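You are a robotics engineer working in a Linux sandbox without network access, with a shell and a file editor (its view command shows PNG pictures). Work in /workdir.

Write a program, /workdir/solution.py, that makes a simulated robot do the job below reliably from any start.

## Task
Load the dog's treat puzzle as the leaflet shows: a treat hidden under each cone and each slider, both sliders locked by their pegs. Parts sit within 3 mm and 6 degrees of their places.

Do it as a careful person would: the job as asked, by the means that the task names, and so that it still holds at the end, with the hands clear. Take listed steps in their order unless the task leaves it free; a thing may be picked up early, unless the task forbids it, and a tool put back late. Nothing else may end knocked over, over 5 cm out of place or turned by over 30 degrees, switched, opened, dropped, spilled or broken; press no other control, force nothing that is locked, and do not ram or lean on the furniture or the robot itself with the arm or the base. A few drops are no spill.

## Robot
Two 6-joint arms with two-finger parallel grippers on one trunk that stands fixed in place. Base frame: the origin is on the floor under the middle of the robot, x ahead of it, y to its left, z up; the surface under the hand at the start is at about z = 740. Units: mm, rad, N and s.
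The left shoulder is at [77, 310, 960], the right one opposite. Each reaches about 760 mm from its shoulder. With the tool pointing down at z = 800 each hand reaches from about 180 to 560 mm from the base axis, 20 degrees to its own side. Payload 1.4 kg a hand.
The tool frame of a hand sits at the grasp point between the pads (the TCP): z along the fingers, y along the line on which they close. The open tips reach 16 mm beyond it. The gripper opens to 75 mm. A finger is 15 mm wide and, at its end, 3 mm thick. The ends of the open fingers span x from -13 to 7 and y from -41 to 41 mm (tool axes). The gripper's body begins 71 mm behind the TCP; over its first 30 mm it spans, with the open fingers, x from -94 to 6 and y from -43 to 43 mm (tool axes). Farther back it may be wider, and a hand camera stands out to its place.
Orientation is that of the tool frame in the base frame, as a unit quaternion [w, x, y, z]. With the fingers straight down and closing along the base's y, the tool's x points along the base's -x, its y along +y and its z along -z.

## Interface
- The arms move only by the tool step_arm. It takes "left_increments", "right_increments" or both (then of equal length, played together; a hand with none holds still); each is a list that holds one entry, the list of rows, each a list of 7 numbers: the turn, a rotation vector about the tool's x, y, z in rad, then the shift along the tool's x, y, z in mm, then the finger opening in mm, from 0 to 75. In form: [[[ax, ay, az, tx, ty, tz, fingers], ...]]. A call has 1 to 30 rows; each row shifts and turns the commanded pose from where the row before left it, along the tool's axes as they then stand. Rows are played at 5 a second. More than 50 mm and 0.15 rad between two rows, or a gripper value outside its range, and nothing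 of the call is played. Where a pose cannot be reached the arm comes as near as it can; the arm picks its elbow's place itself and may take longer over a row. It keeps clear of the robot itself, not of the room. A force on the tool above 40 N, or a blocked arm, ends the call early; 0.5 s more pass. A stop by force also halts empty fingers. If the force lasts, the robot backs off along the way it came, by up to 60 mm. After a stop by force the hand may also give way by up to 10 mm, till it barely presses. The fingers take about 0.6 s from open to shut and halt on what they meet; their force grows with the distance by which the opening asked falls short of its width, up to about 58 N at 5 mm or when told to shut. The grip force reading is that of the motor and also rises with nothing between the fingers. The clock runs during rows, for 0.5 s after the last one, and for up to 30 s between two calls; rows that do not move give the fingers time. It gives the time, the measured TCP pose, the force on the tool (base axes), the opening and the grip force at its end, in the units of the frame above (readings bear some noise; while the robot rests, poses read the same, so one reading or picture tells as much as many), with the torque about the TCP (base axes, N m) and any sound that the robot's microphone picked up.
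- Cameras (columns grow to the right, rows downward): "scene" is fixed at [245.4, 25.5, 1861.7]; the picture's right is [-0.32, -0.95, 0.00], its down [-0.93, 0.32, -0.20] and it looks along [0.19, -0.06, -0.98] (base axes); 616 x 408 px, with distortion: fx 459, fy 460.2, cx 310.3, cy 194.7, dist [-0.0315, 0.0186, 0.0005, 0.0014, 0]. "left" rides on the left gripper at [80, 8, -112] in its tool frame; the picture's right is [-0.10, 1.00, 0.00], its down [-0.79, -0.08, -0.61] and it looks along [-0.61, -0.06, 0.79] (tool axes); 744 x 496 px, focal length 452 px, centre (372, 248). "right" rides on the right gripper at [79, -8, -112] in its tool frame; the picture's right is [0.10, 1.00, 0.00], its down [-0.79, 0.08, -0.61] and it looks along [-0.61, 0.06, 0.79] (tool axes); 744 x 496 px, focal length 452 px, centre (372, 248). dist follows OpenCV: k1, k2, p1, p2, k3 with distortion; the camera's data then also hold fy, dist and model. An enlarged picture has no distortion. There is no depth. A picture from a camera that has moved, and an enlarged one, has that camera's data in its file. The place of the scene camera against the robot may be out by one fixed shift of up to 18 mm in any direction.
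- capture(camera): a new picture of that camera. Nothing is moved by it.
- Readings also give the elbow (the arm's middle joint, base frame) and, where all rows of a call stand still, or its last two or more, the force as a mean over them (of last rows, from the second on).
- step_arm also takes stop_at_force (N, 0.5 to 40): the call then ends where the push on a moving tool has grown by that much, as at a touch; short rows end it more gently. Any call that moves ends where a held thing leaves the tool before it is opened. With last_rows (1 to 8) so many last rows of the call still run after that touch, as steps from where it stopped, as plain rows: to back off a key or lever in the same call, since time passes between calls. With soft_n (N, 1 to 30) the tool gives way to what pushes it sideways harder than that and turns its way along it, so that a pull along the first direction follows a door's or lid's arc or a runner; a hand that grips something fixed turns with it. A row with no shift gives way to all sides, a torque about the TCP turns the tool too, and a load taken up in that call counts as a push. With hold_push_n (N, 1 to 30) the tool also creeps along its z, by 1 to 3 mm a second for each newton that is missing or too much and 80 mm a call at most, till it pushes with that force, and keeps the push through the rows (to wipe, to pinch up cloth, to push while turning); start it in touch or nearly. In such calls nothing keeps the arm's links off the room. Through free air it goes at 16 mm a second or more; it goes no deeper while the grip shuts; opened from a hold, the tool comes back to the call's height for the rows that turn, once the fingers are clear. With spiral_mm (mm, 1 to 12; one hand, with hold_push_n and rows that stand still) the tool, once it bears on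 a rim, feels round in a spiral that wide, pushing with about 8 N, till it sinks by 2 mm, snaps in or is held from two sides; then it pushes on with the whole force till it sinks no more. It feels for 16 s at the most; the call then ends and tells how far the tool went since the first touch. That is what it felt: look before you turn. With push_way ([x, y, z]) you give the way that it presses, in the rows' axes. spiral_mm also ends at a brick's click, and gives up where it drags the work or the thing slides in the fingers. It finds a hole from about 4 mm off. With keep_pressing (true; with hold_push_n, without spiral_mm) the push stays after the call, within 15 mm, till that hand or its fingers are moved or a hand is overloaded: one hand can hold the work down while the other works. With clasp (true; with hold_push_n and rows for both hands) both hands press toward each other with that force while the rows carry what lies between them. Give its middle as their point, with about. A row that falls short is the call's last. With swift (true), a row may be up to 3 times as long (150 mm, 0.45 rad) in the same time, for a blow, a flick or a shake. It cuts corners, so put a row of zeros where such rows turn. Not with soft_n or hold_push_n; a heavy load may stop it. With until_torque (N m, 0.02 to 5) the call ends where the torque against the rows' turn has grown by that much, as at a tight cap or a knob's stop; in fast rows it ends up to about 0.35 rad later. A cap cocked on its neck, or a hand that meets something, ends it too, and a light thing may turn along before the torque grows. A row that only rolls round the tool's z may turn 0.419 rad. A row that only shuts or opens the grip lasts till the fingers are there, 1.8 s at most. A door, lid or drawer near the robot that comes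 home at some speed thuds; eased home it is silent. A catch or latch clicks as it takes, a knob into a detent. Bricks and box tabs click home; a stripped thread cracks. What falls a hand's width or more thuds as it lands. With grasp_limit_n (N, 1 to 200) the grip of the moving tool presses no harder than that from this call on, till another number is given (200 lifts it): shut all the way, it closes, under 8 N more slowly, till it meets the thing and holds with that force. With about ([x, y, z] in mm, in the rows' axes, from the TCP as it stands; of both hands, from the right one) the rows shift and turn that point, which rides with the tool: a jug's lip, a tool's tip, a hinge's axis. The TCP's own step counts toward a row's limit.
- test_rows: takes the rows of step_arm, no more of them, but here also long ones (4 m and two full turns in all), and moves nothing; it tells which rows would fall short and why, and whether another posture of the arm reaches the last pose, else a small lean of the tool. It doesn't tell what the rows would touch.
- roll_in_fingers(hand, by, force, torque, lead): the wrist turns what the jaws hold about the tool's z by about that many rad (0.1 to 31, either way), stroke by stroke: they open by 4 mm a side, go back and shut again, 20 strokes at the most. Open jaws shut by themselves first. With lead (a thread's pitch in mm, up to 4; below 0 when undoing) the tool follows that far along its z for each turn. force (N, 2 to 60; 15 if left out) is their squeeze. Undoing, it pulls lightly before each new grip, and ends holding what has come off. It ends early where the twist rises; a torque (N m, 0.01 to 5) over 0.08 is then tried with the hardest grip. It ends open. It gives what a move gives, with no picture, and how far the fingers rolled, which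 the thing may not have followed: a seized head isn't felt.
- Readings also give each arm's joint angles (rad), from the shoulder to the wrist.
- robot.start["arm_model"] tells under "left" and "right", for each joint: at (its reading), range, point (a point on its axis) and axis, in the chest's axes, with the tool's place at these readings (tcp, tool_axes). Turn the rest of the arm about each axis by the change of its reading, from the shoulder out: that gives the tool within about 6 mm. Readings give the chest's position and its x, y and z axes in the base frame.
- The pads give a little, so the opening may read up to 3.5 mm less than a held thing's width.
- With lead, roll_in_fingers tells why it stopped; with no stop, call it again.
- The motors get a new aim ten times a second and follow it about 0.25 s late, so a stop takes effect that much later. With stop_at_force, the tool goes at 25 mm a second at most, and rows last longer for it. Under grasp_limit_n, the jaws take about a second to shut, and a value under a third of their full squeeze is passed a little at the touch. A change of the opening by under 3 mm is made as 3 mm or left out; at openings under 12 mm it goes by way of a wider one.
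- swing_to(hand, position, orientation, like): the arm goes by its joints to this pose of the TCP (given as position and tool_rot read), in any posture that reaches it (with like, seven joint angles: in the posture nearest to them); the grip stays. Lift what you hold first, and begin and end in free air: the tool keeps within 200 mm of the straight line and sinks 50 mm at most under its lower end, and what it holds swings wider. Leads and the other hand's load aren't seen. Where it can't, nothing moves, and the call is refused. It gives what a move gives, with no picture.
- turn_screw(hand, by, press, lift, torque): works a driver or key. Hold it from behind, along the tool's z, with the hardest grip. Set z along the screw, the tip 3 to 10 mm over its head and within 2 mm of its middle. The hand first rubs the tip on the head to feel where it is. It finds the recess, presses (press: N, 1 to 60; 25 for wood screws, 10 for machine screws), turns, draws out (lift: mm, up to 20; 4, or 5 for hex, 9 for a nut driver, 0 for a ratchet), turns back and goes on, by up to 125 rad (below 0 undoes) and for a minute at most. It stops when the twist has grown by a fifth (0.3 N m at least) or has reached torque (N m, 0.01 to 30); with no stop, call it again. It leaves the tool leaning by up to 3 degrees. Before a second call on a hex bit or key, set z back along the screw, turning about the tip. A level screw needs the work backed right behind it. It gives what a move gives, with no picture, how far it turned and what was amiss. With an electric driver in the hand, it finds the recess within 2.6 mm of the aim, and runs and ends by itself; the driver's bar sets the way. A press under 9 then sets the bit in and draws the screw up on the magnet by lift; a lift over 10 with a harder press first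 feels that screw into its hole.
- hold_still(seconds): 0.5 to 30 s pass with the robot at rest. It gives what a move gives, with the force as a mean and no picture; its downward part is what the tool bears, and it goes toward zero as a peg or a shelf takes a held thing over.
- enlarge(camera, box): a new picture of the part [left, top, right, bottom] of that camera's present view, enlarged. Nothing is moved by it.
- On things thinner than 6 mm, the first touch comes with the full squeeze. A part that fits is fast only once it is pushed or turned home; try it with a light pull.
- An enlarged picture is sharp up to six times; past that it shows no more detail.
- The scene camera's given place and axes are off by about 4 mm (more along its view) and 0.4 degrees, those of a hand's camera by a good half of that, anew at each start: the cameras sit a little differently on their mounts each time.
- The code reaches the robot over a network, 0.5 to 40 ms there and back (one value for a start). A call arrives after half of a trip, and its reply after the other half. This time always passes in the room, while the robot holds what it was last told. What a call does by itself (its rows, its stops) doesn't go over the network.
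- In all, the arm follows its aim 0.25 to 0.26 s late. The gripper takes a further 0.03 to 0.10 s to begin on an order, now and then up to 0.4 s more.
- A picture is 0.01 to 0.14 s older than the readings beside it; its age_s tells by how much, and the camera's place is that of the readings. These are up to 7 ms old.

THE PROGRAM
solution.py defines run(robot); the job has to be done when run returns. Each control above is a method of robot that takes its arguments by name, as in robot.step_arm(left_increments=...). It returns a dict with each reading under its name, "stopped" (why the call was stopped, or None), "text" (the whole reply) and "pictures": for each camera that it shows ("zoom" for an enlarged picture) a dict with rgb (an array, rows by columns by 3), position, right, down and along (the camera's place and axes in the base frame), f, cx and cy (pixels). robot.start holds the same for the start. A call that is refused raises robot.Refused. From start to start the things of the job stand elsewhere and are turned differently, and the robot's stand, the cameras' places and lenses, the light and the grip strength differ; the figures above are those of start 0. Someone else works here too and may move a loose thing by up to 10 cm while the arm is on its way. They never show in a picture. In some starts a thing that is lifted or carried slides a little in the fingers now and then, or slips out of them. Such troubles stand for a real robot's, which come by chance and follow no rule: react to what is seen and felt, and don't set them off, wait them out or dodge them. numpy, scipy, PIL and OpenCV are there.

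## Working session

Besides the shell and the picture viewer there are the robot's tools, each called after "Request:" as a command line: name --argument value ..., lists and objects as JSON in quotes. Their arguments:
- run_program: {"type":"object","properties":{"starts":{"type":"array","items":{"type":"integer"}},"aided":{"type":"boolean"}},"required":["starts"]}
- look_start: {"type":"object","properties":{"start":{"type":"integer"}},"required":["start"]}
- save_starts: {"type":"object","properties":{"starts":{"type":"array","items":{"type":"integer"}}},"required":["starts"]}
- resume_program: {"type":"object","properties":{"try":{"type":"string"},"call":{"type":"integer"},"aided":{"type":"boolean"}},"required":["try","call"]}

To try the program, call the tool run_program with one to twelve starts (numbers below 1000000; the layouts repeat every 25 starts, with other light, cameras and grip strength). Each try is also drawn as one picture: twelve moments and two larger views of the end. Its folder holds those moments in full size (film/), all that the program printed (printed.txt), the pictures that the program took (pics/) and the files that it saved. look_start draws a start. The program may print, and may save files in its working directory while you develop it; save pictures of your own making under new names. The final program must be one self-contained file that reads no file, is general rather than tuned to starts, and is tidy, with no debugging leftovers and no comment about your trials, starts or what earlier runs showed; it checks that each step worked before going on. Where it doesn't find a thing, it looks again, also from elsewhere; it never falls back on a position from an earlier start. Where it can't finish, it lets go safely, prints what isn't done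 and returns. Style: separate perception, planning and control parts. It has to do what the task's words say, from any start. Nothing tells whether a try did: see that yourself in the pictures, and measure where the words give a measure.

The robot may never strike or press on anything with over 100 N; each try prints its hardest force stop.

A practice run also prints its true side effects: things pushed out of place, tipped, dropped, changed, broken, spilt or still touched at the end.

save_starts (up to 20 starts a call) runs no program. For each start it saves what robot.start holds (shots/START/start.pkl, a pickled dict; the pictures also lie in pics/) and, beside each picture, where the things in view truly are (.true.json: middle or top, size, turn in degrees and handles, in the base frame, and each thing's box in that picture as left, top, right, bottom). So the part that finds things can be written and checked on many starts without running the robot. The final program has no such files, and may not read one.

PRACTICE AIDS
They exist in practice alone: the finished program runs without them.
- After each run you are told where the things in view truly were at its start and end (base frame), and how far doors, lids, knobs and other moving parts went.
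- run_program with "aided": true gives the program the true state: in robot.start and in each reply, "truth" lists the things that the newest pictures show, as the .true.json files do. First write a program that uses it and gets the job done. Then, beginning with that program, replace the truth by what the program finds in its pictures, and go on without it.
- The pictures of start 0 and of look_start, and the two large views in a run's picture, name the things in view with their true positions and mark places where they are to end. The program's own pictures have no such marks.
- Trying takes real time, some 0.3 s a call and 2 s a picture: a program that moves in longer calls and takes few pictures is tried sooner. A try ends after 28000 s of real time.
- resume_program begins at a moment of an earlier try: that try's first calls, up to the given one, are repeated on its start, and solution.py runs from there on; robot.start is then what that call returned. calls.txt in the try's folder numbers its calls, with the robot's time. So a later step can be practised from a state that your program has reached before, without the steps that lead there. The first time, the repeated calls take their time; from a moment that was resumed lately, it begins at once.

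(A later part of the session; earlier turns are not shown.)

View /tmp/m.png

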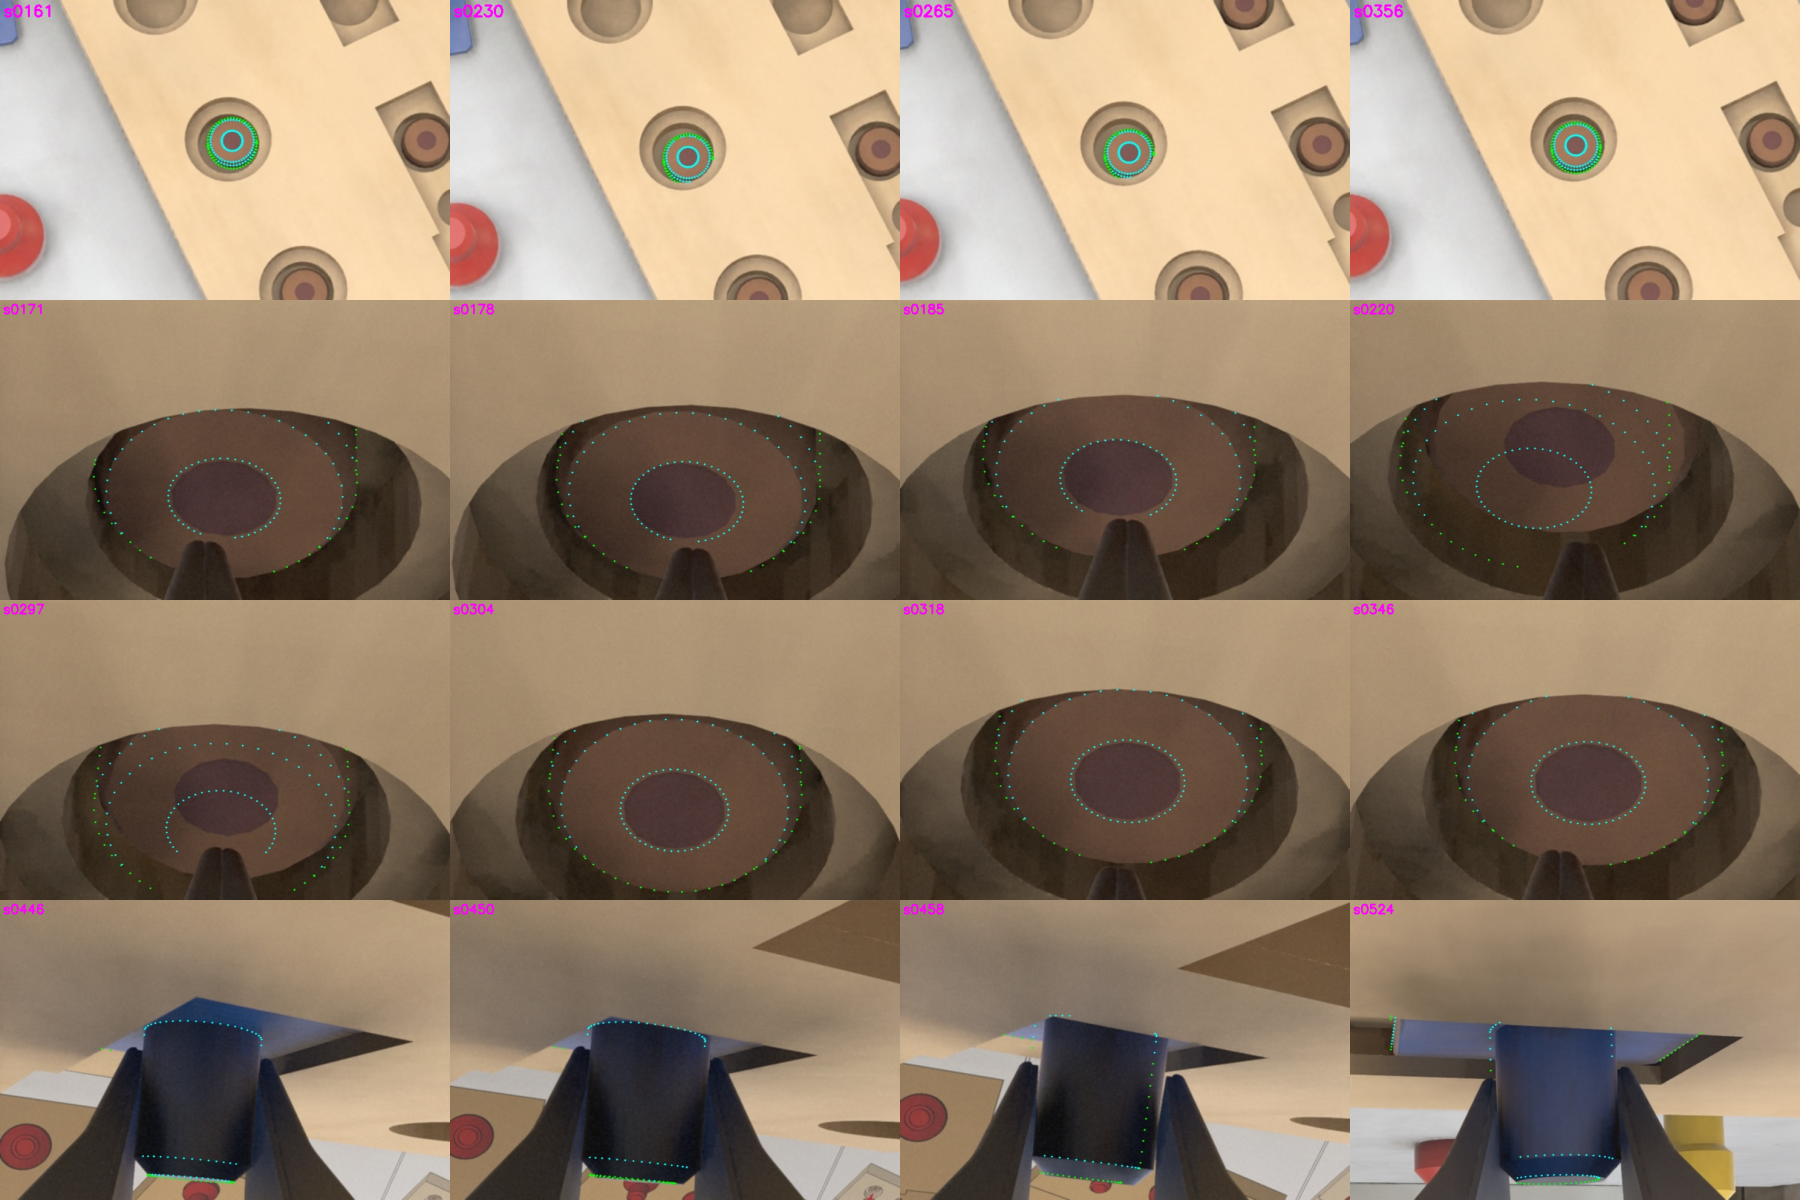

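```bash
cd /workdir/dev && wc -l src/*.py && cat src/00_head.py src/10_geometry.py src/20_models.py
```

```text
   28 src/00_head.py
   92 src/10_geometry.py
  264 src/20_models.py
  366 src/30_perception.py
  134 src/32_scene.py
   48 src/35_calibration.py
  243 src/40_planning.py
  103 src/50_arm.py
  239 src/60_skills.py
  137 src/70_job.py
 1654 total
"""Loads the treat puzzle in the leaflet's order: treats, sliders, pegs, cones.

The file has five parts: geometry, models, perception, planning and control.
Lengths are in mm, angles in rad, and poses are 4 x 4 matrices.
"""
import copy
import itertools
from collections import Counter
from dataclasses import dataclass
from functools import partial

import cv2
import numpy as np
from scipy.optimize import least_squares, linear_sum_assignment
from scipy.spatial import ConvexHull
from scipy.spatial.transform import Rotation

TABLE = 740.0
WORK_LOW, WORK_HIGH = np.array([130.0, -720.0]), np.array([820.0, 430.0])
SIDE = {"left": 1, "right": -1}
X, Y, Z = 0, 1, 2
UP = np.array([0.0, 0.0, 1.0])


class Setback(Exception):
    """A step did not go as planned; the scene has to be looked at again."""


# ---------------------------------------------------------------- geometry

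def turned(axis, angle):
    angle = np.asarray(angle, float)
    i, j = (axis + 1) % 3, (axis + 2) % 3
    pose = np.zeros(angle.shape + (4, 4))
    pose[..., axis, axis] = pose[..., 3, 3] = 1
    pose[..., i, i] = pose[..., j, j] = np.cos(angle)
    pose[..., j, i], pose[..., i, j] = np.sin(angle), -np.sin(angle)
    return pose


def moved(x, y, z):
    shift = np.stack(np.broadcast_arrays(x, y, z), -1)
    pose = np.tile(np.eye(4), shift.shape[:-1] + (1, 1))
    pose[..., :3, 3] = shift
    return pose


def raised(pose, height):
    return moved(0, 0, height) @ pose


def nudged(pose, change):
    """The pose turned about its own origin and shifted, both in world axes."""
    result = pose.copy()
    result[:3, :3] = Rotation.from_rotvec(change[:3]).as_matrix() @ pose[:3, :3]
    result[:3, 3] += change[3:]
    return result


def change_between(start, goal):
    turn = Rotation.from_matrix(goal[:3, :3] @ start[:3, :3].T).as_rotvec()
    return np.concatenate([turn, goal[:3, 3] - start[:3, 3]])


def apply(pose, points):
    return np.asarray(points, float) @ np.swapaxes(pose[..., :3, :3], -1, -2) + pose[..., None, :3, 3]


def inverse(pose):
    return np.linalg.inv(pose)


def length(vectors):
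    return np.linalg.norm(vectors, axis=-1)


def unit(vectors):
    return vectors / (length(vectors)[..., None] + 1e-12)


def wrapped(angle, period=2 * np.pi):
    return (angle + period / 2) % period - period / 2


def heading(pose):
    return np.arctan2(pose[..., 1, 0] - pose[..., 0, 1], pose[..., 0, 0] + pose[..., 1, 1])


def bearing(tool):
    """The level direction in which a tool faces, square to its closing line."""
    return np.arctan2(-tool[..., 0, 1], tool[..., 1, 1])


def lean(pose):
    return np.arccos(np.clip(pose[..., 2, 2], -1, 1))


def on_table(x, y, yaw):
    return moved(x, y, TABLE) @ turned(Z, yaw)


def pointing(yaw, tilt):
    """Tool orientation with a level closing line and the fingers tilted from straight down towards yaw."""
    return turned(Z, yaw) @ turned(Y, np.pi - np.asarray(tilt))


def circle(radius, height, count):
    angle = np.arange(count) * 2 * np.pi / count
    return np.stack([radius * np.cos(angle), radius * np.sin(angle), np.full(count, height)], 1)


def along(start, end, spacing):
    count = max(1, round(length(np.subtract(end, start)) / spacing))
    return np.asarray(start) + np.outer((np.arange(count) + 0.5) / count, np.subtract(end, start))


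def grid(*axes):
    return np.array(list(itertools.product(*axes)), float)


# ---------------------------------------------------------------- models: the robot

UPPER_ARM, FOREARM, ELBOW_KINK = 264.0, np.hypot(60, 245), np.arctan2(60, 245)
JOINT_LOW = np.array([-2.5, -1.5, ELBOW_KINK, -1.53, -1.53, -2.06])
JOINT_HIGH = np.array([2.5, 2.0, 3.0, 1.53, 1.53, 2.06])
TIP = 16.0
WIDE_OPEN = 75.0


def shoulder(hand):
    return np.array([60.0, 300.0 * SIDE[hand], 960.0])


def link_poses(hand, q):
    """Poses of the shoulder, the elbow, the wrist and the tool."""
    q = np.moveaxis(q, -1, 0)
    upper = moved(*shoulder(hand)) @ turned(Z, q[0]) @ moved(20, 0, 0) @ turned(Y, q[1])
    elbow = upper @ moved(0, 0, UPPER_ARM) @ turned(Y, q[2])
    wrist = elbow @ moved(-60, 0, 245) @ turned(Y, q[3])
    tool = wrist @ moved(0, 0, 74) @ turned(X, q[4]) @ turned(Z, q[5]) @ moved(44, 0, 166.3)
    return upper, elbow, wrist, tool


def tool_pose(hand, q):
    return link_poses(hand, q)[-1]


def joint_angles(hand, tool):
    """Inverse kinematics; a pose beyond reach comes out with a straight elbow."""
    wrist = (tool @ moved(-44, 0, -166.3))[..., :3, 3] - shoulder(hand)
    swing = np.arctan2(wrist[..., 1], wrist[..., 0])
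    rest = turned(Z, -swing) @ tool
    pitch = np.arctan2(rest[..., 0, 2], rest[..., 2, 2]) % (2 * np.pi)
    out = length(wrist[..., :2]) - 20 - 74 * np.sin(pitch)
    up = wrist[..., 2] - 74 * np.cos(pitch)
    bend = np.arccos(np.clip((out ** 2 + up ** 2 - UPPER_ARM ** 2 - FOREARM ** 2) / (2 * UPPER_ARM * FOREARM), -1, 1))
    lift = np.arctan2(out, up) - np.arctan2(FOREARM * np.sin(bend), UPPER_ARM + FOREARM * np.cos(bend))
    elbow = bend + ELBOW_KINK
    return np.stack([swing, lift, elbow, pitch - lift - elbow, -np.arcsin(np.clip(rest[..., 1, 2], -1, 1)),
                     np.arctan2(rest[..., 1, 0], rest[..., 1, 1])], -1)


def finger_corners(opening, side, depth):
    """Corners of one finger's cross-section at this depth behind its tip, in the tool frame."""
    thickness = np.interp(depth, (0, 16, 71), (3, 5, 22))
    return grid([-6.5 - 0.9 * depth, 5.5 + 0.03 * depth], side * (opening / 2 + np.array([0, thickness])), [TIP - depth])


def finger_points(opening, depths):
    sections = [finger_corners(opening, side, depth) for side in (1, -1) for depth in depths]
    return np.vstack(sections + [(section[:2] + section[2:]) / 2 for section in sections])


def body_points(hand, opening):
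    """Points on the fingers' roots, the gripper's body and the camera, in the tool frame."""
    body = grid([-94, -45, 8], [-45, -15, 15, 45], [-58, -100])
    camera = grid([0], np.array([-11, 11]) + 8 * SIDE[hand], [0])
    outline = [(101.5, 0, -123), (89, 0, -107), (73, 0, -120), (50, 0, -116), (25, 0, -116)]
    motor = grid([-75, -13], [-25, 25], [-140, -190])
    return np.vstack([finger_points(opening, (27, 40, 55, 71)), body, motor] + [camera + spot for spot in outline])


def arm_pieces(hand, q):
    """Convex pieces that hold the whole arm, with a margin."""
    upper, elbow, wrist, tool = link_poses(hand, q)
    ball = 62 * unit(grid(*[(-1, 0, 1)] * 3))
    joints = [upper[:3, 3], elbow[:3, 3], apply(elbow, [(-60, 0, 0)])[0], wrist[:3, 3], apply(tool, [(-44, 0, -150)])[0]]
    gripper = apply(tool, np.vstack([body_points(hand, WIDE_OPEN), tip_points(WIDE_OPEN)]))
    return [np.vstack([a + ball, b + ball]) for a, b in zip(joints, joints[1:])] + [np.vstack(gripper[:, None] + ball / 5)]


def tip_points(opening):
    return finger_points(opening, (0, 4, 8, 12, 17))


# ---------------------------------------------------------------- models: the puzzle

class Round:
    """A solid of revolution, given by its (radius, height) profile from the bottom up."""

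    def __init__(self, *profile):
        self.radius, self.height = np.array(profile, float).T
        self.steps = [(a, b) for a, b in zip(profile, profile[1:]) if b[1] > a[1]]
        self.pieces = [np.vstack([circle(*a, 24), circle(*b, 24)]) for a, b in self.steps]

    def distance(self, points):
        """Roughly how far the points lie outside; below zero inside."""
        out, up = length(points[..., :2]), points[..., 2]
        return np.min([np.maximum(out - np.interp(up, (z0, z1), (r0, r1)), np.maximum(z0 - up, up - z1))
                       for (r0, z0), (r1, z1) in self.steps], 0)

    def edges(self, eye):
        rings = [circle(r, z, 48) for r, z in zip(self.radius, self.height)]
        points, ways = rings, [np.cross(UP, ring) for ring in rings]
        for (r0, z0), (r1, z1) in self.steps:
            cosine = (r0 + (r1 - r0) / (z1 - z0) * (eye[2] - z0)) / (length(eye[:2]) + 1e-9)
            if abs(cosine) < 1 and z1 - z0 > 3:
                for angle in np.arctan2(eye[1], eye[0]) + np.array([-1, 1]) * np.arccos(cosine):
                    start, end = apply(turned(Z, angle), [(r0, 0, z0), (r1, 0, z1)])
                    points.append(along(start, end, 2))
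                    ways.append(np.tile(end - start, (len(points[-1]), 1)))
        return np.vstack(points), unit(np.vstack(ways))


class Block:
    """A convex solid, given by its corners and by the pairs of points between which its edges run."""

    def __init__(self, corners, lines=(), spacing=2.0):
        self.pieces = [np.asarray(corners, float)]
        self.faces = np.unique(ConvexHull(corners).equations.round(5), axis=0)
        samples = [(point, end - start) for start, end in lines for point in along(start, end, spacing)]
        self.points, self.ways = np.reshape(samples, (-1, 2, 3)).swapaxes(0, 1)

    def distance(self, points):
        return np.max(points @ self.faces[:, :3].T + self.faces[:, 3], -1)

    def edges(self, eye):
        return self.points, unit(self.ways)


def plate(half_length, half_width, clip, thickness):
    outline = [(half_length, half_width - clip), (half_length - clip, half_width)]
    outline += [(-x, y) for x, y in outline[::-1]]
    outline += [(x, -y) for x, y in outline[::-1]]
    layers = [np.array([(x, y, z) for x, y in outline]) for z in (0, thickness)]
    return Block(np.vstack(layers), [line for layer in layers for line in zip(layer, np.roll(layer, 1, 0))])


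class Shape:
    """A part made of solids, with its origin in the middle of its foot.

    It is gripped where it is `width` wide, with the fingertips no lower than `tip_height` above its foot.
    """

    def __init__(self, name, width, tip_height, *solids):
        self.name, self.width, self.tip_height, self.solids = name, width, tip_height, solids
        self.pieces = [piece for solid in solids for piece in solid.pieces]
        self.corners = np.vstack(self.pieces)
        self.height = self.corners[:, 2].max()
        self.radius = length(self.corners[:, :2]).max()

    def distance(self, points):
        return np.min([solid.distance(points) for solid in self.solids], 0)

    def edges(self, eye):
        """Points and directions of the edges that show from the eye."""
        points, ways = (np.vstack(column) for column in zip(*(solid.edges(eye) for solid in self.solids)))
        rays = points[:, None] + unit(eye - points)[:, None] * np.geomspace(0.5, 60, 16)[:, None]
        shown = self.distance(rays).min(1) > -0.02
        return points[shown], ways[shown]


TREAT = Shape("treat", 28, 4.0, Round((12.4, 0), (13.9, 2), (13.9, 10), (12.4, 12), (5.9, 12)))
SLIDER = Shape("slider", 22, 14.5, plate(27.9, 21.7, 3, 6), Round((11, 6), (11, 30), (8, 33)))
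PEG = Shape("peg", 28, 32.0, Round((9, 0), (11, 2), (11, 30), (13.95, 33), (13.95, 47), (10, 51)))
CONE = Shape("cone", 26, 29.5, Round((22, 0), (23.9, 2), (23.9, 16), (13, 28), (13, 44), (9, 48)))
SHAPES = (TREAT, SLIDER, PEG, CONE)


@dataclass(eq=False)
class Thing:
    shape: Shape
    pose: np.ndarray


class Board:
    """The puzzle board: x runs along its channels, and z = 0 is its underside."""
    HALF_LENGTH, HALF_WIDTH, TOP, LIP, SEAT, FLOOR = 160.0, 100.0, 33.0, 29.0, 22.0, 8.3
    CHANNEL_Y, CHANNEL_END, LIP_END, ENTRY_HALF, LIP_HALF = 50.0, 19.8, 100.1, 22.68, 17.62
    WELL_X, WELL_RADIUS, PEG_X, PEG_RADIUS = 48.0, 17.25, 90.0, 11.34
    POCKET_X, POCKET_Y, POCKET_RADIUS = 95.0, -50.0, 24.25

    def __init__(self):
        self.outline = np.array([(x * self.HALF_LENGTH, y * self.HALF_WIDTH, self.TOP)
                                 for x, y in ((1, 1), (-1, 1), (-1, -1), (1, -1))])
        self.block = Block(np.vstack([self.outline, self.outline * (1, 1, 0)]))
        groups = list(self._lines()) + list(self._rims())
        self.points, self.outward = (np.vstack([group[i] for group in groups]) for i in (0, 1))
        self.outer = np.concatenate([np.full(len(group[0]), group[2]) for group in groups])

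    def _lines(self):
        top, middle, end = self.TOP, self.CHANNEL_Y, self.HALF_LENGTH
        entry, lip = self.ENTRY_HALF, self.LIP_HALF
        lines = [((end, -99, top), (end, middle - entry - 1, top), (1, 0), True),
                 ((end, middle + entry + 1, top), (end, 99, top), (1, 0), True),
                 ((end, middle - entry + 2, self.SEAT), (end, middle + entry - 2, self.SEAT), (1, 0), True),
                 ((self.CHANNEL_END, middle - lip + 1, top), (self.CHANNEL_END, middle + lip - 1, top), (1, 0), False)]
        for s in (1, -1):
            lines += [((0, s * self.HALF_WIDTH, top), (end - 1, s * self.HALF_WIDTH, top), (0, s), True),
                      ((self.LIP_END + 1, middle + s * entry, top), (end - 1, middle + s * entry, top), (0, -s), False),
                      ((self.CHANNEL_END + 1, middle + s * lip, top), (self.LIP_END - 1, middle + s * lip, top),
                       (0, -s), False),
                      ((self.LIP_END, middle + s * (lip + 1), top), (self.LIP_END, middle + s * (entry - 1), top),
                       (1, 0), False)]
        for (start, stop, outward, outer), mirror in itertools.product(lines, ([1, 1, 1], [-1, 1, 1])):
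            points = along(start, stop, 5 if outer else 3.5)
            yield points * mirror, np.tile((*outward, 0.0), (len(points), 1)) * mirror, outer

    def _rims(self):
        rims = [(s * self.POCKET_X, self.POCKET_Y, z, r) for s in (-1, 0, 1)
                for z, r in ((self.TOP, self.POCKET_RADIUS), (self.SEAT, self.WELL_RADIUS))]
        rims += [(s * x, self.CHANNEL_Y, self.SEAT, r) for s in (-1, 1)
                 for x, r in ((self.WELL_X, self.WELL_RADIUS), (self.PEG_X, self.PEG_RADIUS))]
        for x, y, z, radius in rims:
            rim = circle(radius, 0, round(1.8 * radius))
            yield rim + (x, y, z), -unit(rim), False

    def surface(self, points, margin=0.0):
        """Height of the board under these points, with its walls moved out by the margin."""
        x, y = np.abs(points[..., 0]), points[..., 1]
        across = np.abs(y - self.CHANNEL_Y)
        pocket = np.hypot(np.minimum(x, np.abs(x - self.POCKET_X)), y - self.POCKET_Y) + margin
        channel = (x > self.CHANNEL_END + margin) & (
            across + margin < np.where(x > self.LIP_END + margin, self.ENTRY_HALF, self.LIP_HALF))
        hole = ((pocket < self.WELL_RADIUS) | (np.hypot(x - self.WELL_X, across) + margin < self.WELL_RADIUS)
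                | (np.hypot(x - self.PEG_X, across) + margin < self.PEG_RADIUS))
        beside = (x > self.HALF_LENGTH + margin) | (np.abs(y) > self.HALF_WIDTH + margin)
        return np.select([beside, hole, channel | (pocket < self.POCKET_RADIUS)], [0, self.FLOOR, self.SEAT], self.TOP)

    def shown(self, points, eye):
        """Which of these points the board itself does not hide from the eye."""
        points = points + 0.6 * UP
        reach = np.clip((self.TOP - points[:, 2]) / np.maximum(eye[2] - points[:, 2], 1e-3), 0, 1)
        rays = points[:, None] + (eye - points)[:, None] * np.outer(reach, np.linspace(0, 1, 12))[..., None]
        return np.all(self.surface(rays) < rays[..., 2], 1)


BOARD = Board()
PLATFORM = Block(grid([-150, 165], [-435, 435], [800, 858]))
LEAFLET = Block([(x, y, z) for x, z in ((-2, 0), (136, 272), (195, 0)) for y in (-212, 212)])
LEAFLET_MARKS = {"cone": [(-87, 42), (-127, 42), (-167, 42), (63, 74), (30, 65), (-3, 57), (112, 124)],
                 "slider": [(-107, 85), (-148, 85)], "wood": [(-107, 60), (-147, 60), (-70, 30), (-185, 30)]}
LEAFLET_LEAN = np.radians(26.8)


@dataclass(eq=False)
class Slot:
    """A part's place on the board: where it is lowered past the rim, and where it ends."""
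    name: str
    shape: Shape
    entry: np.ndarray
    home: np.ndarray
    rim: float
    cover: "Slot" = None


def puzzle_slots():
    def drop_in(name, shape, x, y, floor, rim, cover=None):
        return Slot(name, shape, moved(x, y, floor), moved(x, y, floor), rim, cover)

    b, slots = BOARD, []
    for number, s in enumerate((-1, 1), 1):
        slider = Slot(f"slider {number}", SLIDER, *(moved(s * x, b.CHANNEL_Y, b.SEAT) for x in (134, b.WELL_X)), b.TOP)
        slots += [drop_in(f"treat under {slider.name}", TREAT, s * b.WELL_X, b.CHANNEL_Y, b.FLOOR, b.TOP, slider),
                  slider, drop_in(f"peg behind {slider.name}", PEG, s * b.PEG_X, b.CHANNEL_Y, b.FLOOR, b.SEAT)]
    for number, s in enumerate((-1, 0, 1), 1):
        cone = drop_in(f"cone {number}", CONE, s * b.POCKET_X, b.POCKET_Y, b.SEAT, b.TOP)
        slots += [drop_in(f"treat under {cone.name}", TREAT, s * b.POCKET_X, b.POCKET_Y, b.FLOOR, b.TOP, cone), cone]
    return slots


SLOTS = puzzle_slots()
```

```bash
cd /workdir/dev && cat src/30_perception.py src/32_scene.py
```

```text
# ---------------------------------------------------------------- perception: pictures

COLOURS = {"cone": (-20, 20, 0.3), "treat": (20, 48, 0.25), "wood": (46, 70, 0.17),
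           "peg": (68, 95, 0.4), "slider": (-150, -100, 0.25)}


def camera_pose(picture):
    left, _, right = np.linalg.svd(np.stack([picture["right"], picture["down"], picture["along"]], 1))
    pose = moved(*picture["position"])
    pose[:3, :3] = left @ right
    return pose


def grown(mask, pixels):
    return cv2.dilate(mask.astype(np.uint8), cv2.getStructuringElement(cv2.MORPH_ELLIPSE, (2 * pixels + 1,) * 2)) > 0


def opened(mask, pixels):
    return grown(~grown(~mask, pixels), pixels)


class Lens:
    """A pinhole camera at a pose in the world."""

    def __init__(self, picture, pose):
        self.pose, self.focal = pose, float(picture["f"])
        self.centre = np.array([picture["cx"], picture["cy"]]) - 0.5
        self.size = np.array(picture["rgb"].shape[1::-1])

    @property
    def eye(self):
        return self.pose[:3, 3]

    def local(self, points):
        return (points - self.eye) @ self.pose[:3, :3]

    def pixels(self, points):
        local = self.local(points)
        return local[..., :2] / np.maximum(local[..., 2:], 5) * self.focal + self.centre

    def rays(self, pixels):
        flat = (np.asarray(pixels, float) - self.centre) / self.focal
        return np.concatenate([flat, np.ones_like(flat[..., :1])], -1) @ self.pose[:3, :3].T

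    def at_height(self, pixels, height):
        rays = self.rays(pixels)
        return self.eye + rays * ((height - self.eye[2]) / np.minimum(rays[..., 2:], -1e-3))

    def lookup(self, image, pixels, outside):
        column, row = np.moveaxis(np.rint(np.clip(pixels, -9, 9999)).astype(int), -1, 0)
        inside = (column >= 2) & (column < self.size[0] - 2) & (row >= 2) & (row < self.size[1] - 2)
        return np.where(inside, image[row * inside, column * inside], outside)

    def silhouette(self, pieces, pose):
        """Mask of the convex pieces when they stand at this pose."""
        mask = np.zeros(self.size[::-1], np.uint8)
        for piece in pieces:
            corners = np.clip(self.pixels(apply(pose, piece)), -4000, 4000)
            cv2.fillConvexPoly(mask, cv2.convexHull(np.rint(corners * 8).astype(np.int32)), 1, shift=3)
        return mask > 0


class View(Lens):
    """A white-balanced picture with its colour classes and a mask of what is covered."""

    def __init__(self, picture, pose, white):
        super().__init__(picture, pose)
        balanced = (picture["rgb"].astype(np.float32) + 3) * np.float32(white.mean() / white)
        self.image = cv2.GaussianBlur(balanced, (0, 0), 0.9)
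        red, green, blue = np.moveaxis(np.log(cv2.GaussianBlur(balanced, (0, 0), 1.2)), -1, 0)
        self.light = (red + green + blue) / 3
        self.warmth = red - blue
        self.saturation = np.hypot(red - green, green - blue)
        hue = np.degrees(np.arctan2(green - blue, red - green))
        self.colour = {name: (hue > low) & (hue < high) & (self.saturation > least)
                       for name, (low, high, least) in COLOURS.items()}
        self.covered = np.zeros(hue.shape, bool)
        self.board = None

    def shows(self, points):
        """Which of these points are not hidden by the board, if its pose in this view is known."""
        if self.board is None:
            return np.ones(len(points), bool)
        to_board = inverse(self.board)
        return BOARD.shown(apply(to_board, points), apply(to_board, [self.eye])[0])

    def profiles(self, pixels, normals, reach):
        """Colours along short lines across the edges, at half-pixel steps."""
        steps = np.arange(-reach - 4, reach + 4.01, 0.5)
        lines = (pixels[:, None] + normals[:, None] * steps[:, None]).astype(np.float32)
        if not len(lines):
            return lines, np.zeros(lines.shape[:2] + (3,))
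        colours = cv2.remap(self.image, lines[..., 0], lines[..., 1], cv2.INTER_CUBIC, borderMode=cv2.BORDER_REPLICATE)
        return lines, colours


def table_white(picture, pose):
    """The colour of the bare table in this picture, or None if too little of it shows."""
    lens = Lens(picture, pose)
    pixels = grid(range(4, lens.size[0], 8), range(4, lens.size[1], 8)).astype(int)
    colours = cv2.blur(picture["rgb"], (5, 5))[pixels[:, 1], pixels[:, 0]] + 3.0
    spots = lens.at_height(pixels, TABLE)[:, :2]
    grey = np.abs(np.log(colours / colours.mean(1, keepdims=True))).max(1) < 0.16
    usable = grey & in_work_area(spots) & (colours.min(1) > 85) & (colours.max(1) < 250)
    if usable.sum() < 200:
        return None
    colours = colours[usable]
    white = np.median(colours[colours.mean(1) >= np.median(colours.mean(1))], 0)
    return white / white.mean()


# ---------------------------------------------------------------- perception: fitting edges

@dataclass
class Fit:
    pose: np.ndarray
    matched: int
    expected: int
    score: float

    @property
    def share(self):
        return self.matched / max(self.expected, 1)


def edge_normals(view, points, ways):
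    pixels = view.pixels(points)
    tangent = unit(view.pixels(points + 0.1 * ways) - pixels)
    return pixels, np.stack([-tangent[:, 1], tangent[:, 0]], 1)


def strongest_peak(strength, allowed, reach, least):
    """Offset of the best peak on each profile, to a fraction of a pixel, and its strength (0 where there is none)."""
    offsets = np.linspace(-reach, reach, strength.shape[1])
    peak = np.zeros_like(allowed)
    peak[:, 1:-1] = (strength[:, 1:-1] >= strength[:, :-2]) & (strength[:, 1:-1] > strength[:, 2:])
    score = (allowed & peak & (strength > least)) * np.minimum(strength, 5 * least)
    score = score * np.exp(-0.5 * (offsets / (0.8 * reach)) ** 2)
    row, best = np.arange(len(score)), np.clip(score.argmax(1), 1, len(offsets) - 2)
    before, top, after = (strength[row, best + step] for step in (-1, 0, 1))
    offset = offsets[best] + 0.25 * (before - after) / np.minimum(before - 2 * top + after, -1e-6)
    return np.where(score[row, best] > 0, offset, 0), np.where(score[row, best] > 0, top, 0)


def stiffness_of(doubt, yaw=0.0):
    """Inverse covariance for standard deviations of turns and shifts along level axes at this yaw."""
    axes = np.kron(np.eye(2), turned(Z, yaw)[:3, :3])
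    return axes @ np.diag(np.asarray(doubt, float) ** -2) @ axes.T


def fit_edges(view, guess, match, reaches, stiffness, start=None):
    """Moves a pose until its edges lie on those of the picture.

    match(view, pose, reach) gives the edge points, their normals in the picture, the offsets found and their
    weights; stiffness is the inverse covariance of the guess, for turns and shifts in world axes.
    """
    pose = guess if start is None else start
    for reach in reaches:
        points, normals, offsets, weights = match(view, pose, reach)
        local = view.local(points)
        slope = np.column_stack([normals, -np.sum(normals * local[:, :2], 1) / local[:, 2]]) / local[:, 2:]
        slope = view.focal * slope @ view.pose[:3, :3].T
        jacobian = np.hstack([np.cross(points - pose[:3, 3], slope), slope])
        drift, change = change_between(guess, pose), np.zeros(6)
        for _ in range(4):
            trust = weights / (1 + ((offsets - jacobian @ change) / (0.25 * reach)) ** 2) ** 2 * (2 / reach) ** 2
            information = jacobian.T @ (jacobian * trust[:, None]) + stiffness
            change = np.linalg.solve(information, jacobian.T @ (trust * offsets) - stiffness @ drift)
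        pose = nudged(pose, change)
    misses = np.abs(offsets - jacobian @ change) / (0.5 * reach)
    return Fit(pose, int(np.sum((weights > 0) & (misses < 1))), len(misses), weights @ np.exp(-0.5 * misses ** 2))


def best_of(fits):
    return max(fits, key=lambda fit: fit.score)


def board_edges(view, pose):
    """The board's edges that should show: points, pixels, normals towards the lower side, and which are outer."""
    shown = BOARD.shown(BOARD.points, apply(inverse(pose), [view.eye])[0])
    points, outward = apply(pose, BOARD.points[shown]), BOARD.outward[shown] @ pose[:3, :3].T
    pixels, normals = edge_normals(view, points, np.cross(pose[:3, 2], outward))
    normals *= np.sign(np.sum(normals * (view.pixels(points + 0.2 * outward) - pixels), 1))[:, None]
    return points, pixels, normals, BOARD.outer[shown]


def off_board(view):
    """Where the picture shows a finger or a part, so that it tells nothing about the board."""
    parts = np.any([view.colour[name] for name in ("cone", "treat", "peg", "slider")], 0)
    return grown(opened(parts, 2) | view.covered, 4)


def match_board(view, pose, reach, blocked):
    points, pixels, normals, outer = board_edges(view, pose)
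    keep = ~view.lookup(blocked, pixels, True) & (view.local(points)[:, 2] > 20)
    points, pixels, normals, outer = points[keep], pixels[keep], normals[keep], outer[keep, None]
    lines, colours = view.profiles(pixels, normals, reach)
    light, warmth = colours.mean(2), colours[..., 0] - colours[..., 2]
    level = (light[:, 3:-13] + light[:, 13:-3]) / 2 + 8
    darker, paler = ((values[:, 6:-10] - values[:, 10:-6]) / level for values in (light, warmth))
    wood = view.lookup(view.colour["wood"], lines, False)
    allowed = ~view.lookup(blocked, lines[:, 8:-8], True) & wood[:, 3:-13] & (outer | wood[:, 13:-3])
    strength = np.where(outer, np.maximum(paler, darker * (paler > 0)), darker)
    offsets, found = strongest_peak(strength, allowed, reach, 0.035)
    return points, normals, offsets, (found > 0) * 1.0


def fit_board(view, guess, doubt, reaches=(12, 8, 6, 4, 3, 2, 2)):
    return fit_edges(view, guess, partial(match_board, blocked=off_board(view)), reaches, stiffness_of(doubt))


def search_board(view, guess):
    """A rough pose of the board for a hand camera that may point several degrees off."""
    usable, blocked = grown(view.colour["wood"], 2), off_board(view)
    distances = []
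    for channel in (view.light, view.warmth):
        across, down = (cv2.Sobel(channel, cv2.CV_32F, *order) / -8 for order in ((1, 0), (0, 1)))
        strong, way = (np.hypot(across, down) > 0.022) & usable & ~blocked, np.arctan2(down, across)
        for sector in range(12):
            edges = strong & (np.cos(way - sector * np.pi / 6) > 0.9)
            distances.append(cv2.distanceTransform((~edges).astype(np.uint8), cv2.DIST_L2, 3))
    distances = np.array(distances)
    points, pixels, normals, outer = board_edges(view, guess)
    near = np.flatnonzero(np.all((pixels > -60) & (pixels < view.size + 60), 1))[::3]
    layer = np.rint(np.arctan2(normals[near, 1], normals[near, 0]) / (np.pi / 6)).astype(int) % 12 + 12 * outer[near]
    random, scale = np.random.default_rng(0), np.array([0.05, 0.05, 0.04, 11, 11, 9])
    changes = random.normal(size=(4000, 6)) * scale
    for tolerance in (16, 12, 9, 7, 5, 4):
        turns = Rotation.from_rotvec(changes[:, :3]).as_matrix()
        seen = view.pixels(np.einsum("hij,nj->hni", turns, points[near] - view.eye) + view.eye + changes[:, None, 3:])
        column, row = np.moveaxis(np.clip(np.rint(seen).astype(int), 0, view.size - 1), -1, 0)
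        score = np.where(view.lookup(blocked, seen, True), 0.3,
                         np.exp(-0.5 * (distances[layer, row, column] / tolerance) ** 2)).sum(1)
        best = changes[np.argsort(-score)[:40]]
        first, second, third = best[random.integers(0, 40, (3, 900))]
        changes = np.vstack([best, first + (second - third) / 2 + random.normal(size=(900, 6)) * scale * 0.03])
    return nudged(moved(*view.eye), best[0]) @ moved(*-view.eye) @ guess


def part_edges(view, shape, pose):
    """A part's edges that should show: points, pixels, normals (outwards on the outline), and which are outline."""
    points, ways = shape.edges(apply(inverse(pose), [view.eye])[0])
    points = apply(pose, points)
    pixels, normals = edge_normals(view, points, ways @ pose[:3, :3].T)
    mask = view.silhouette(shape.pieces, pose)
    ahead, behind = (view.lookup(mask, pixels + step * normals, True) for step in (2.5, -2.5))
    normals[ahead & ~behind] *= -1
    keep = ~view.lookup(view.covered, pixels, True) & view.shows(points)
    return points[keep], pixels[keep], normals[keep], (ahead != behind)[keep]


def match_outline(view, pose, reach, shape, mask):
    points, pixels, normals, outline = part_edges(view, shape, pose)
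    points, pixels, normals = points[outline], pixels[outline], normals[outline]
    lines, _ = view.profiles(pixels, normals, reach)
    inside, free = view.lookup(mask, lines, False) * 1.0, ~view.lookup(view.covered, lines, True)
    strength = sum(inside[:, 8 - k:-8 - k] - inside[:, 8 + k:-8 + k] for k in (1, 3, 5, 7)) / 4
    offsets, found = strongest_peak(strength, free[:, :-16] & free[:, 16:], reach, 0.5)
    return points, normals, offsets, (found > 0) * 1.0


def match_creases(view, pose, reach, shape):
    points, pixels, normals, _ = part_edges(view, shape, pose)
    lines, colours = view.profiles(pixels, normals, reach)
    free = ~view.lookup(view.covered, lines, True)
    level = (colours[:, 3:-13] + colours[:, 13:-3]).mean(2) / 2 + 8
    strength = length(colours[:, 6:-10] - colours[:, 10:-6]) / level
    offsets, found = strongest_peak(strength, free[:, 4:-12] & free[:, 12:-4], reach, 0.04)
    return points, normals, offsets, np.minimum(found / 0.12, 1) ** 2


def part_mask(view, shape):
    mask = view.colour[shape.name]
    if shape is TREAT:
        top = opened(mask, 1)
        mask = mask | (view.colour["cone"] & (view.saturation < 0.7) & grown(top, int(view.focal / 25)))
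    return opened(mask, 1) & ~view.covered


def fit_creases(view, shape, guess, stiffness, start):
    return fit_edges(view, guess, partial(match_creases, shape=shape), (6, 4, 3, 3, 3), stiffness, start)


def fit_part(view, shape, guess, stiffness, loyalty=1.0):
    """Fits a part by its outline, then by its creases at several distances; loyalty favours the guess."""
    scale = view.focal / view.local(guess[:3, 3])[2]
    reaches = [round(max(scale * mm, 5)) for mm in (8, 5, 3, 1.5, 1)]
    rough = fit_edges(view, guess, partial(match_outline, shape=shape, mask=part_mask(view, shape)), reaches, stiffness)
    refine = partial(fit_creases, view, shape, guess, stiffness)
    nearer = unit(view.eye - apply(guess, [shape.height / 2 * UP])[0])
    kept = refine(guess)
    best = best_of([kept] + [refine(moved(*nearer * mm) @ rough.pose) for mm in (0, 1.5, 3, 4.5)])
    best = best_of([best] + [refine(moved(*nearer * mm) @ best.pose) for mm in (-2, -1, 1, 2)])
    return best if best.score > loyalty * kept.score else kept


def fit_seated(view, slot, near):
    """Fits the part that sits level in a slot; a slider is sought in its channel about the pose `near`."""
    shape, home = slot.shape, slot.home[:3, 3]
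    if shape is SLIDER:
        places = np.unique(np.maximum(abs(near[0, 3]) + np.arange(-9, 10, 1.5), abs(home[0])))
        places = moved(np.sign(home[0]) * places, *home[1:]) @ turned(Z, np.pi * (near[0, 0] < 0))
    else:
        places = moved(*np.vstack([circle(0, 0, 1), circle(1.6, 0, 6), circle(3.2, 0, 12)]).T) @ slot.home
    stiffness = stiffness_of([0.003, 0.003, 0.02, 3, 0.7 if shape is SLIDER else 3, 0.15], heading(view.board))
    scale = view.focal / view.local(apply(view.board, [home]))[0, 2]
    reaches = [round(max(scale * mm, 3)) for mm in (1.5, 1, 0.6, 0.3, 0, 0)]
    return best_of(fit_edges(view, view.board @ place, partial(match_creases, shape=shape), reaches, stiffness)
                   for place in places)


def slide_onto(view, shape, guess, reach):
    """The guess shifted across the line of sight onto the part's colour, and the share of it that is hit."""
    scale = view.focal / view.local(guess[:3, 3])[2]
    template, mask, margin = view.silhouette(shape.pieces, guess), part_mask(view, shape), int(reach * scale)
    left, top, width, height = cv2.boundingRect(template.astype(np.uint8))
    if width * height < 50:
        return guess, 0.0
    worth = np.pad(np.where(mask, 1, np.where(view.covered, 0, -0.5)).astype(np.float32), margin)
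    score = cv2.matchTemplate(worth[top:top + height + 2 * margin, left:left + width + 2 * margin],
                              template[top:top + height, left:left + width].astype(np.float32), cv2.TM_CCORR)
    shift = (np.array(cv2.minMaxLoc(score)[3]) - margin) / scale
    pose = moved(*view.pose[:3, :2] @ shift) @ guess
    outline = view.silhouette(shape.pieces, pose)
    return pose, (outline & mask).sum() / max((outline & ~view.covered).sum(), 0.4 * outline.sum(), 1)


def coverage(view, shape, pose):
    """How much of what should show of a part has its colour."""
    inner = apply(pose, shape.corners * (0.7, 0.7, 0.9))
    pixels = view.pixels(inner[view.shows(inner)])
    pixels = pixels[~view.lookup(view.covered, pixels, True)]
    return view.lookup(part_mask(view, shape), pixels, False).mean() if len(pixels) > 12 else 0.0


def fingertip_shift(view, tool, opening):
    """How far the camera sits from its given place, in the tool frame; None if the tips do not stand out."""
    tips = apply(tool, [(5.5, side * opening / 2, TIP) for side in (1, -1)])
    pixels, reach = view.pixels(tips), view.focal / 22
    across = unit(pixels[0] - pixels[1])
    rows, columns = np.mgrid[:view.size[1], :view.size[0]]
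    found = []
    for pixel, side in zip(pixels, (1, -1)):
        near = np.hypot(columns - pixel[0], rows - pixel[1]) < reach
        dark, bright = np.percentile(view.light[near], (4, 70))
        finger = opened(view.light < np.log((np.exp(dark) + np.exp(bright)) / 2), 1) & near
        if bright - dark < 0.45 or not 0.02 < finger.sum() / near.sum() < 0.55:
            return None
        spots = np.column_stack([columns[finger], rows[finger]])
        found.append(spots[np.argsort(spots @ (np.array([across[1], -across[0]]) * np.sign(across[0])
                                               - 0.7 * side * across))[-3:]].mean(0))
    squares = [np.eye(3) - np.outer(ray, ray) for ray in unit(view.rays(found))]
    eye = np.linalg.solve(sum(squares), sum(square @ tip for square, tip in zip(squares, tips)))
    miss = max(length(square @ (tip - eye)) for square, tip in zip(squares, tips))
    return (eye - view.eye) @ tool[:3, :3] if miss < 0.8 and length(eye - view.eye) < 9 else None


def enlarged(robot, camera, lens, points):
    pixels = np.clip(lens.pixels(points), 0, lens.size)
    low, high = pixels.min(0), pixels.max(0)
    half = lens.size / 2 * np.clip(np.max((high - low) / lens.size), 1 / 6, 1)
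    middle = np.clip((low + high) / 2, half, lens.size - half)
    box = [int(round(value)) for value in (*(middle - half), *(middle + half))]
    return robot.enlarge(camera=camera, box=box)["pictures"]["zoom"]


# ---------------------------------------------------------------- perception: finding things

def in_work_area(points):
    return np.all((points[..., :2] > WORK_LOW) & (points[..., :2] < WORK_HIGH), -1)


def mosaic(tiles):
    """Joins enlarged pictures of one camera into a single picture."""
    focal = max(tile["f"] for tile in tiles)
    spans = np.array([(np.array([(0, 0), tile["rgb"].shape[1::-1]]) - (tile["cx"], tile["cy"])) * focal / tile["f"]
                      for tile in tiles])
    low, high = spans[:, 0].min(0), spans[:, 1].max(0)
    canvas = np.zeros((*np.ceil(high - low).astype(int)[::-1], 3), np.uint8)
    for tile, span in zip(tiles, spans):
        scale = focal / tile["f"]
        shift = span[0] - low + (scale - 1) / 2
        cv2.warpAffine(tile["rgb"], np.array([[scale, 0, shift[0]], [0, scale, shift[1]]]), canvas.shape[1::-1],
                       canvas, cv2.INTER_LINEAR, cv2.BORDER_TRANSPARENT)
    return dict(tiles[0], rgb=canvas, f=focal, cx=-low[0], cy=-low[1])


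def find_leaflet(view):
    """Pose of the middle of the leaflet's front edge, from the coloured marks printed on it."""
    x, y, yaw = grid(np.arange(540, 860, 5), np.arange(-400, 250, 5), np.radians(np.arange(-21, 22, 3))).T
    poses = on_table(x, y, yaw)
    hits = sum(view.lookup(view.colour[name], view.pixels(apply(
        poses @ turned(Y, LEAFLET_LEAN), [(0, *mark) for mark in marks])), False).sum(1)
        for name, marks in LEAFLET_MARKS.items())
    best = hits == hits.max()
    return on_table(*(np.median(values[best]) for values in (x, y, yaw))) if hits.max() >= 9 else None


def blobs(mask, least):
    count, labels, stats, _ = cv2.connectedComponentsWithStats(mask.astype(np.uint8))
    return [labels == index for index in range(1, count) if stats[index, cv2.CC_STAT_AREA] >= least]


def best_silhouette(view, pieces, blob, rests):
    """Of these resting poses, the one that covers a blob best when slid over it, and the share of it that is hit."""
    rows, columns = np.nonzero(blob)
    centre, middle = np.array([columns.mean(), rows.mean()]), np.vstack(pieces).mean(0, keepdims=True)
    window = copy.copy(view)
    corners = apply(rests[0], np.vstack(pieces))
    spot = view.at_height(centre, corners[:, 2].mean())
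    half = int(1.3 * length(corners - corners.mean(0)).max() * view.focal / max(view.local(spot)[2], 80)) + 2
    window.centre, window.size = view.centre - centre + half, np.array([2 * half + 1] * 2)
    low, high = np.array([columns.min(), rows.min()]), np.array([columns.max(), rows.max()])
    worth = np.pad(np.where(blob, 1, np.where(view.covered, 0, -1)).astype(np.float32), half)
    worth = worth[low[1]:high[1] + 2 * half + 1, low[0]:high[0] + 2 * half + 1]
    results = []
    for rest in rests:
        anchor = apply(rest, middle)[0]
        template = window.silhouette(pieces, moved(*view.at_height(centre, anchor[2]) - anchor) @ rest)
        _, score, _, place = cv2.minMaxLoc(cv2.matchTemplate(worth, template.astype(np.float32), cv2.TM_CCORR))
        score *= 1 if lean(rest) < 0.1 else 0.9
        results.append((score, moved(*view.at_height(low + place, anchor[2]) - anchor) @ rest))
    pose = max(results, key=lambda result: result[0])[1]
    outline = view.silhouette(pieces, pose)
    return pose, (outline & blob).sum() / max((outline & ~view.covered).sum(), 0.5 * outline.sum(), 1)


def find_board(view, doubt):
    """The board's fit anywhere in the work area, or None."""
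    pixels = np.stack(np.meshgrid(*map(np.arange, view.size)), -1)
    wood = opened(view.colour["wood"] & ~view.covered & in_work_area(view.at_height(pixels, TABLE)), 2)
    fits = []
    for blob in sorted(blobs(wood, 3000), key=np.sum)[-2:]:
        pose, share = best_silhouette(view, BOARD.block.pieces, blob, on_table(0, 0, np.radians(np.arange(0, 180, 3))))
        if share > 0.35:
            fits += [fit_board(view, pose @ turned(Z, flip), doubt) for flip in (0, np.pi)]
    best = max(fits, key=lambda fit: fit.matched, default=None)
    return best if best and best.matched > 200 and best.share > 0.45 else None


def resting_poses(shape, height):
    """The ways in which a part can rest on a level surface at this height."""
    upright = turned(Z, np.radians(np.arange(0, 180, 6)) if shape is SLIDER else [0.0])
    return list(raised(upright, height))


def find_things(view, shape, board):
    """All parts of a shape that show in the work area."""
    things, mask = [], part_mask(view, shape)
    bare = (view.saturation < 0.2) & (view.light > np.percentile(view.light, 90) - 0.9)
    queue = blobs(mask, 40)
    while queue:
        blob = queue.pop()
        centre = np.argwhere(blob).mean(0)[::-1]
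        spot = view.at_height(centre, TABLE + shape.height / 2)
        size = 2 * shape.radius * shape.height * (view.focal / view.local(spot)[2]) ** 2
        if not in_work_area(spot) or not 0.3 * size < blob.sum() < 8 * size:
            continue
        over = view.at_height(centre, TABLE + BOARD.TOP + shape.height / 2)
        height = TABLE if board is None else TABLE + BOARD.TOP * (BOARD.surface(apply(inverse(board), [over]))[0] > 0)
        pose, share = best_silhouette(view, shape.pieces, blob, resting_poses(shape, height))
        outline = grown(view.silhouette(shape.pieces, pose), 2)
        ring = grown(outline, 4) & ~outline & ~view.covered
        if share > 0.62 and ring.any() and (bare | view.colour["wood"])[ring].mean() > 0.4:
            things.append(Thing(shape, pose))
            queue += blobs(blob & ~outline, 40)
    return things


def find_in_slot(view, board, slot, place):
    """The pose on the board of the part that sits near this place in a slot, or None if there is none."""
    view.board = fit_board(view, board, [0.002, 0.002, 0.004, 1, 1, 0.1], (6, 4, 3, 2, 2)).pose
    fit = fit_seated(view, slot, place)
    return inverse(view.board) @ fit.pose if fit.share > 0.4 and coverage(view, slot.shape, fit.pose) > 0.5 else None


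class SceneCamera:
    """The fixed camera, whose frame (set to the table's height) serves as the world frame."""

    def __init__(self, robot):
        self.robot, self.picture = robot, robot.start["pictures"]["scene"]
        self.pose = camera_pose(self.picture)
        white = table_white(self.picture, self.pose)
        self.white = np.ones(3) if white is None else white

    def look(self):
        """A view of the work area, put together from four enlarged pictures."""
        lens = Lens(self.picture, self.pose)
        corners = np.clip(lens.pixels(grid(*zip(WORK_LOW, WORK_HIGH), [TABLE, TABLE + 100])), 0, lens.size)
        low, high = corners.min(0), corners.max(0)
        size = lens.size * (np.max((high - low) / lens.size) / 2 + 0.025)
        origins = grid(*zip(np.clip(low, 0, lens.size - size), np.clip(high - size, 0, lens.size - size)))
        tiles = [self.robot.enlarge(camera="scene", box=[int(value) for value in (*origin, *(origin + size))])
                 for origin in origins]
        return View(mosaic([tile["pictures"]["zoom"] for tile in tiles]), self.pose, self.white)

    def look_closely(self, points):
        return View(enlarged(self.robot, "scene", Lens(self.picture, self.pose), points), self.pose, self.white)
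```

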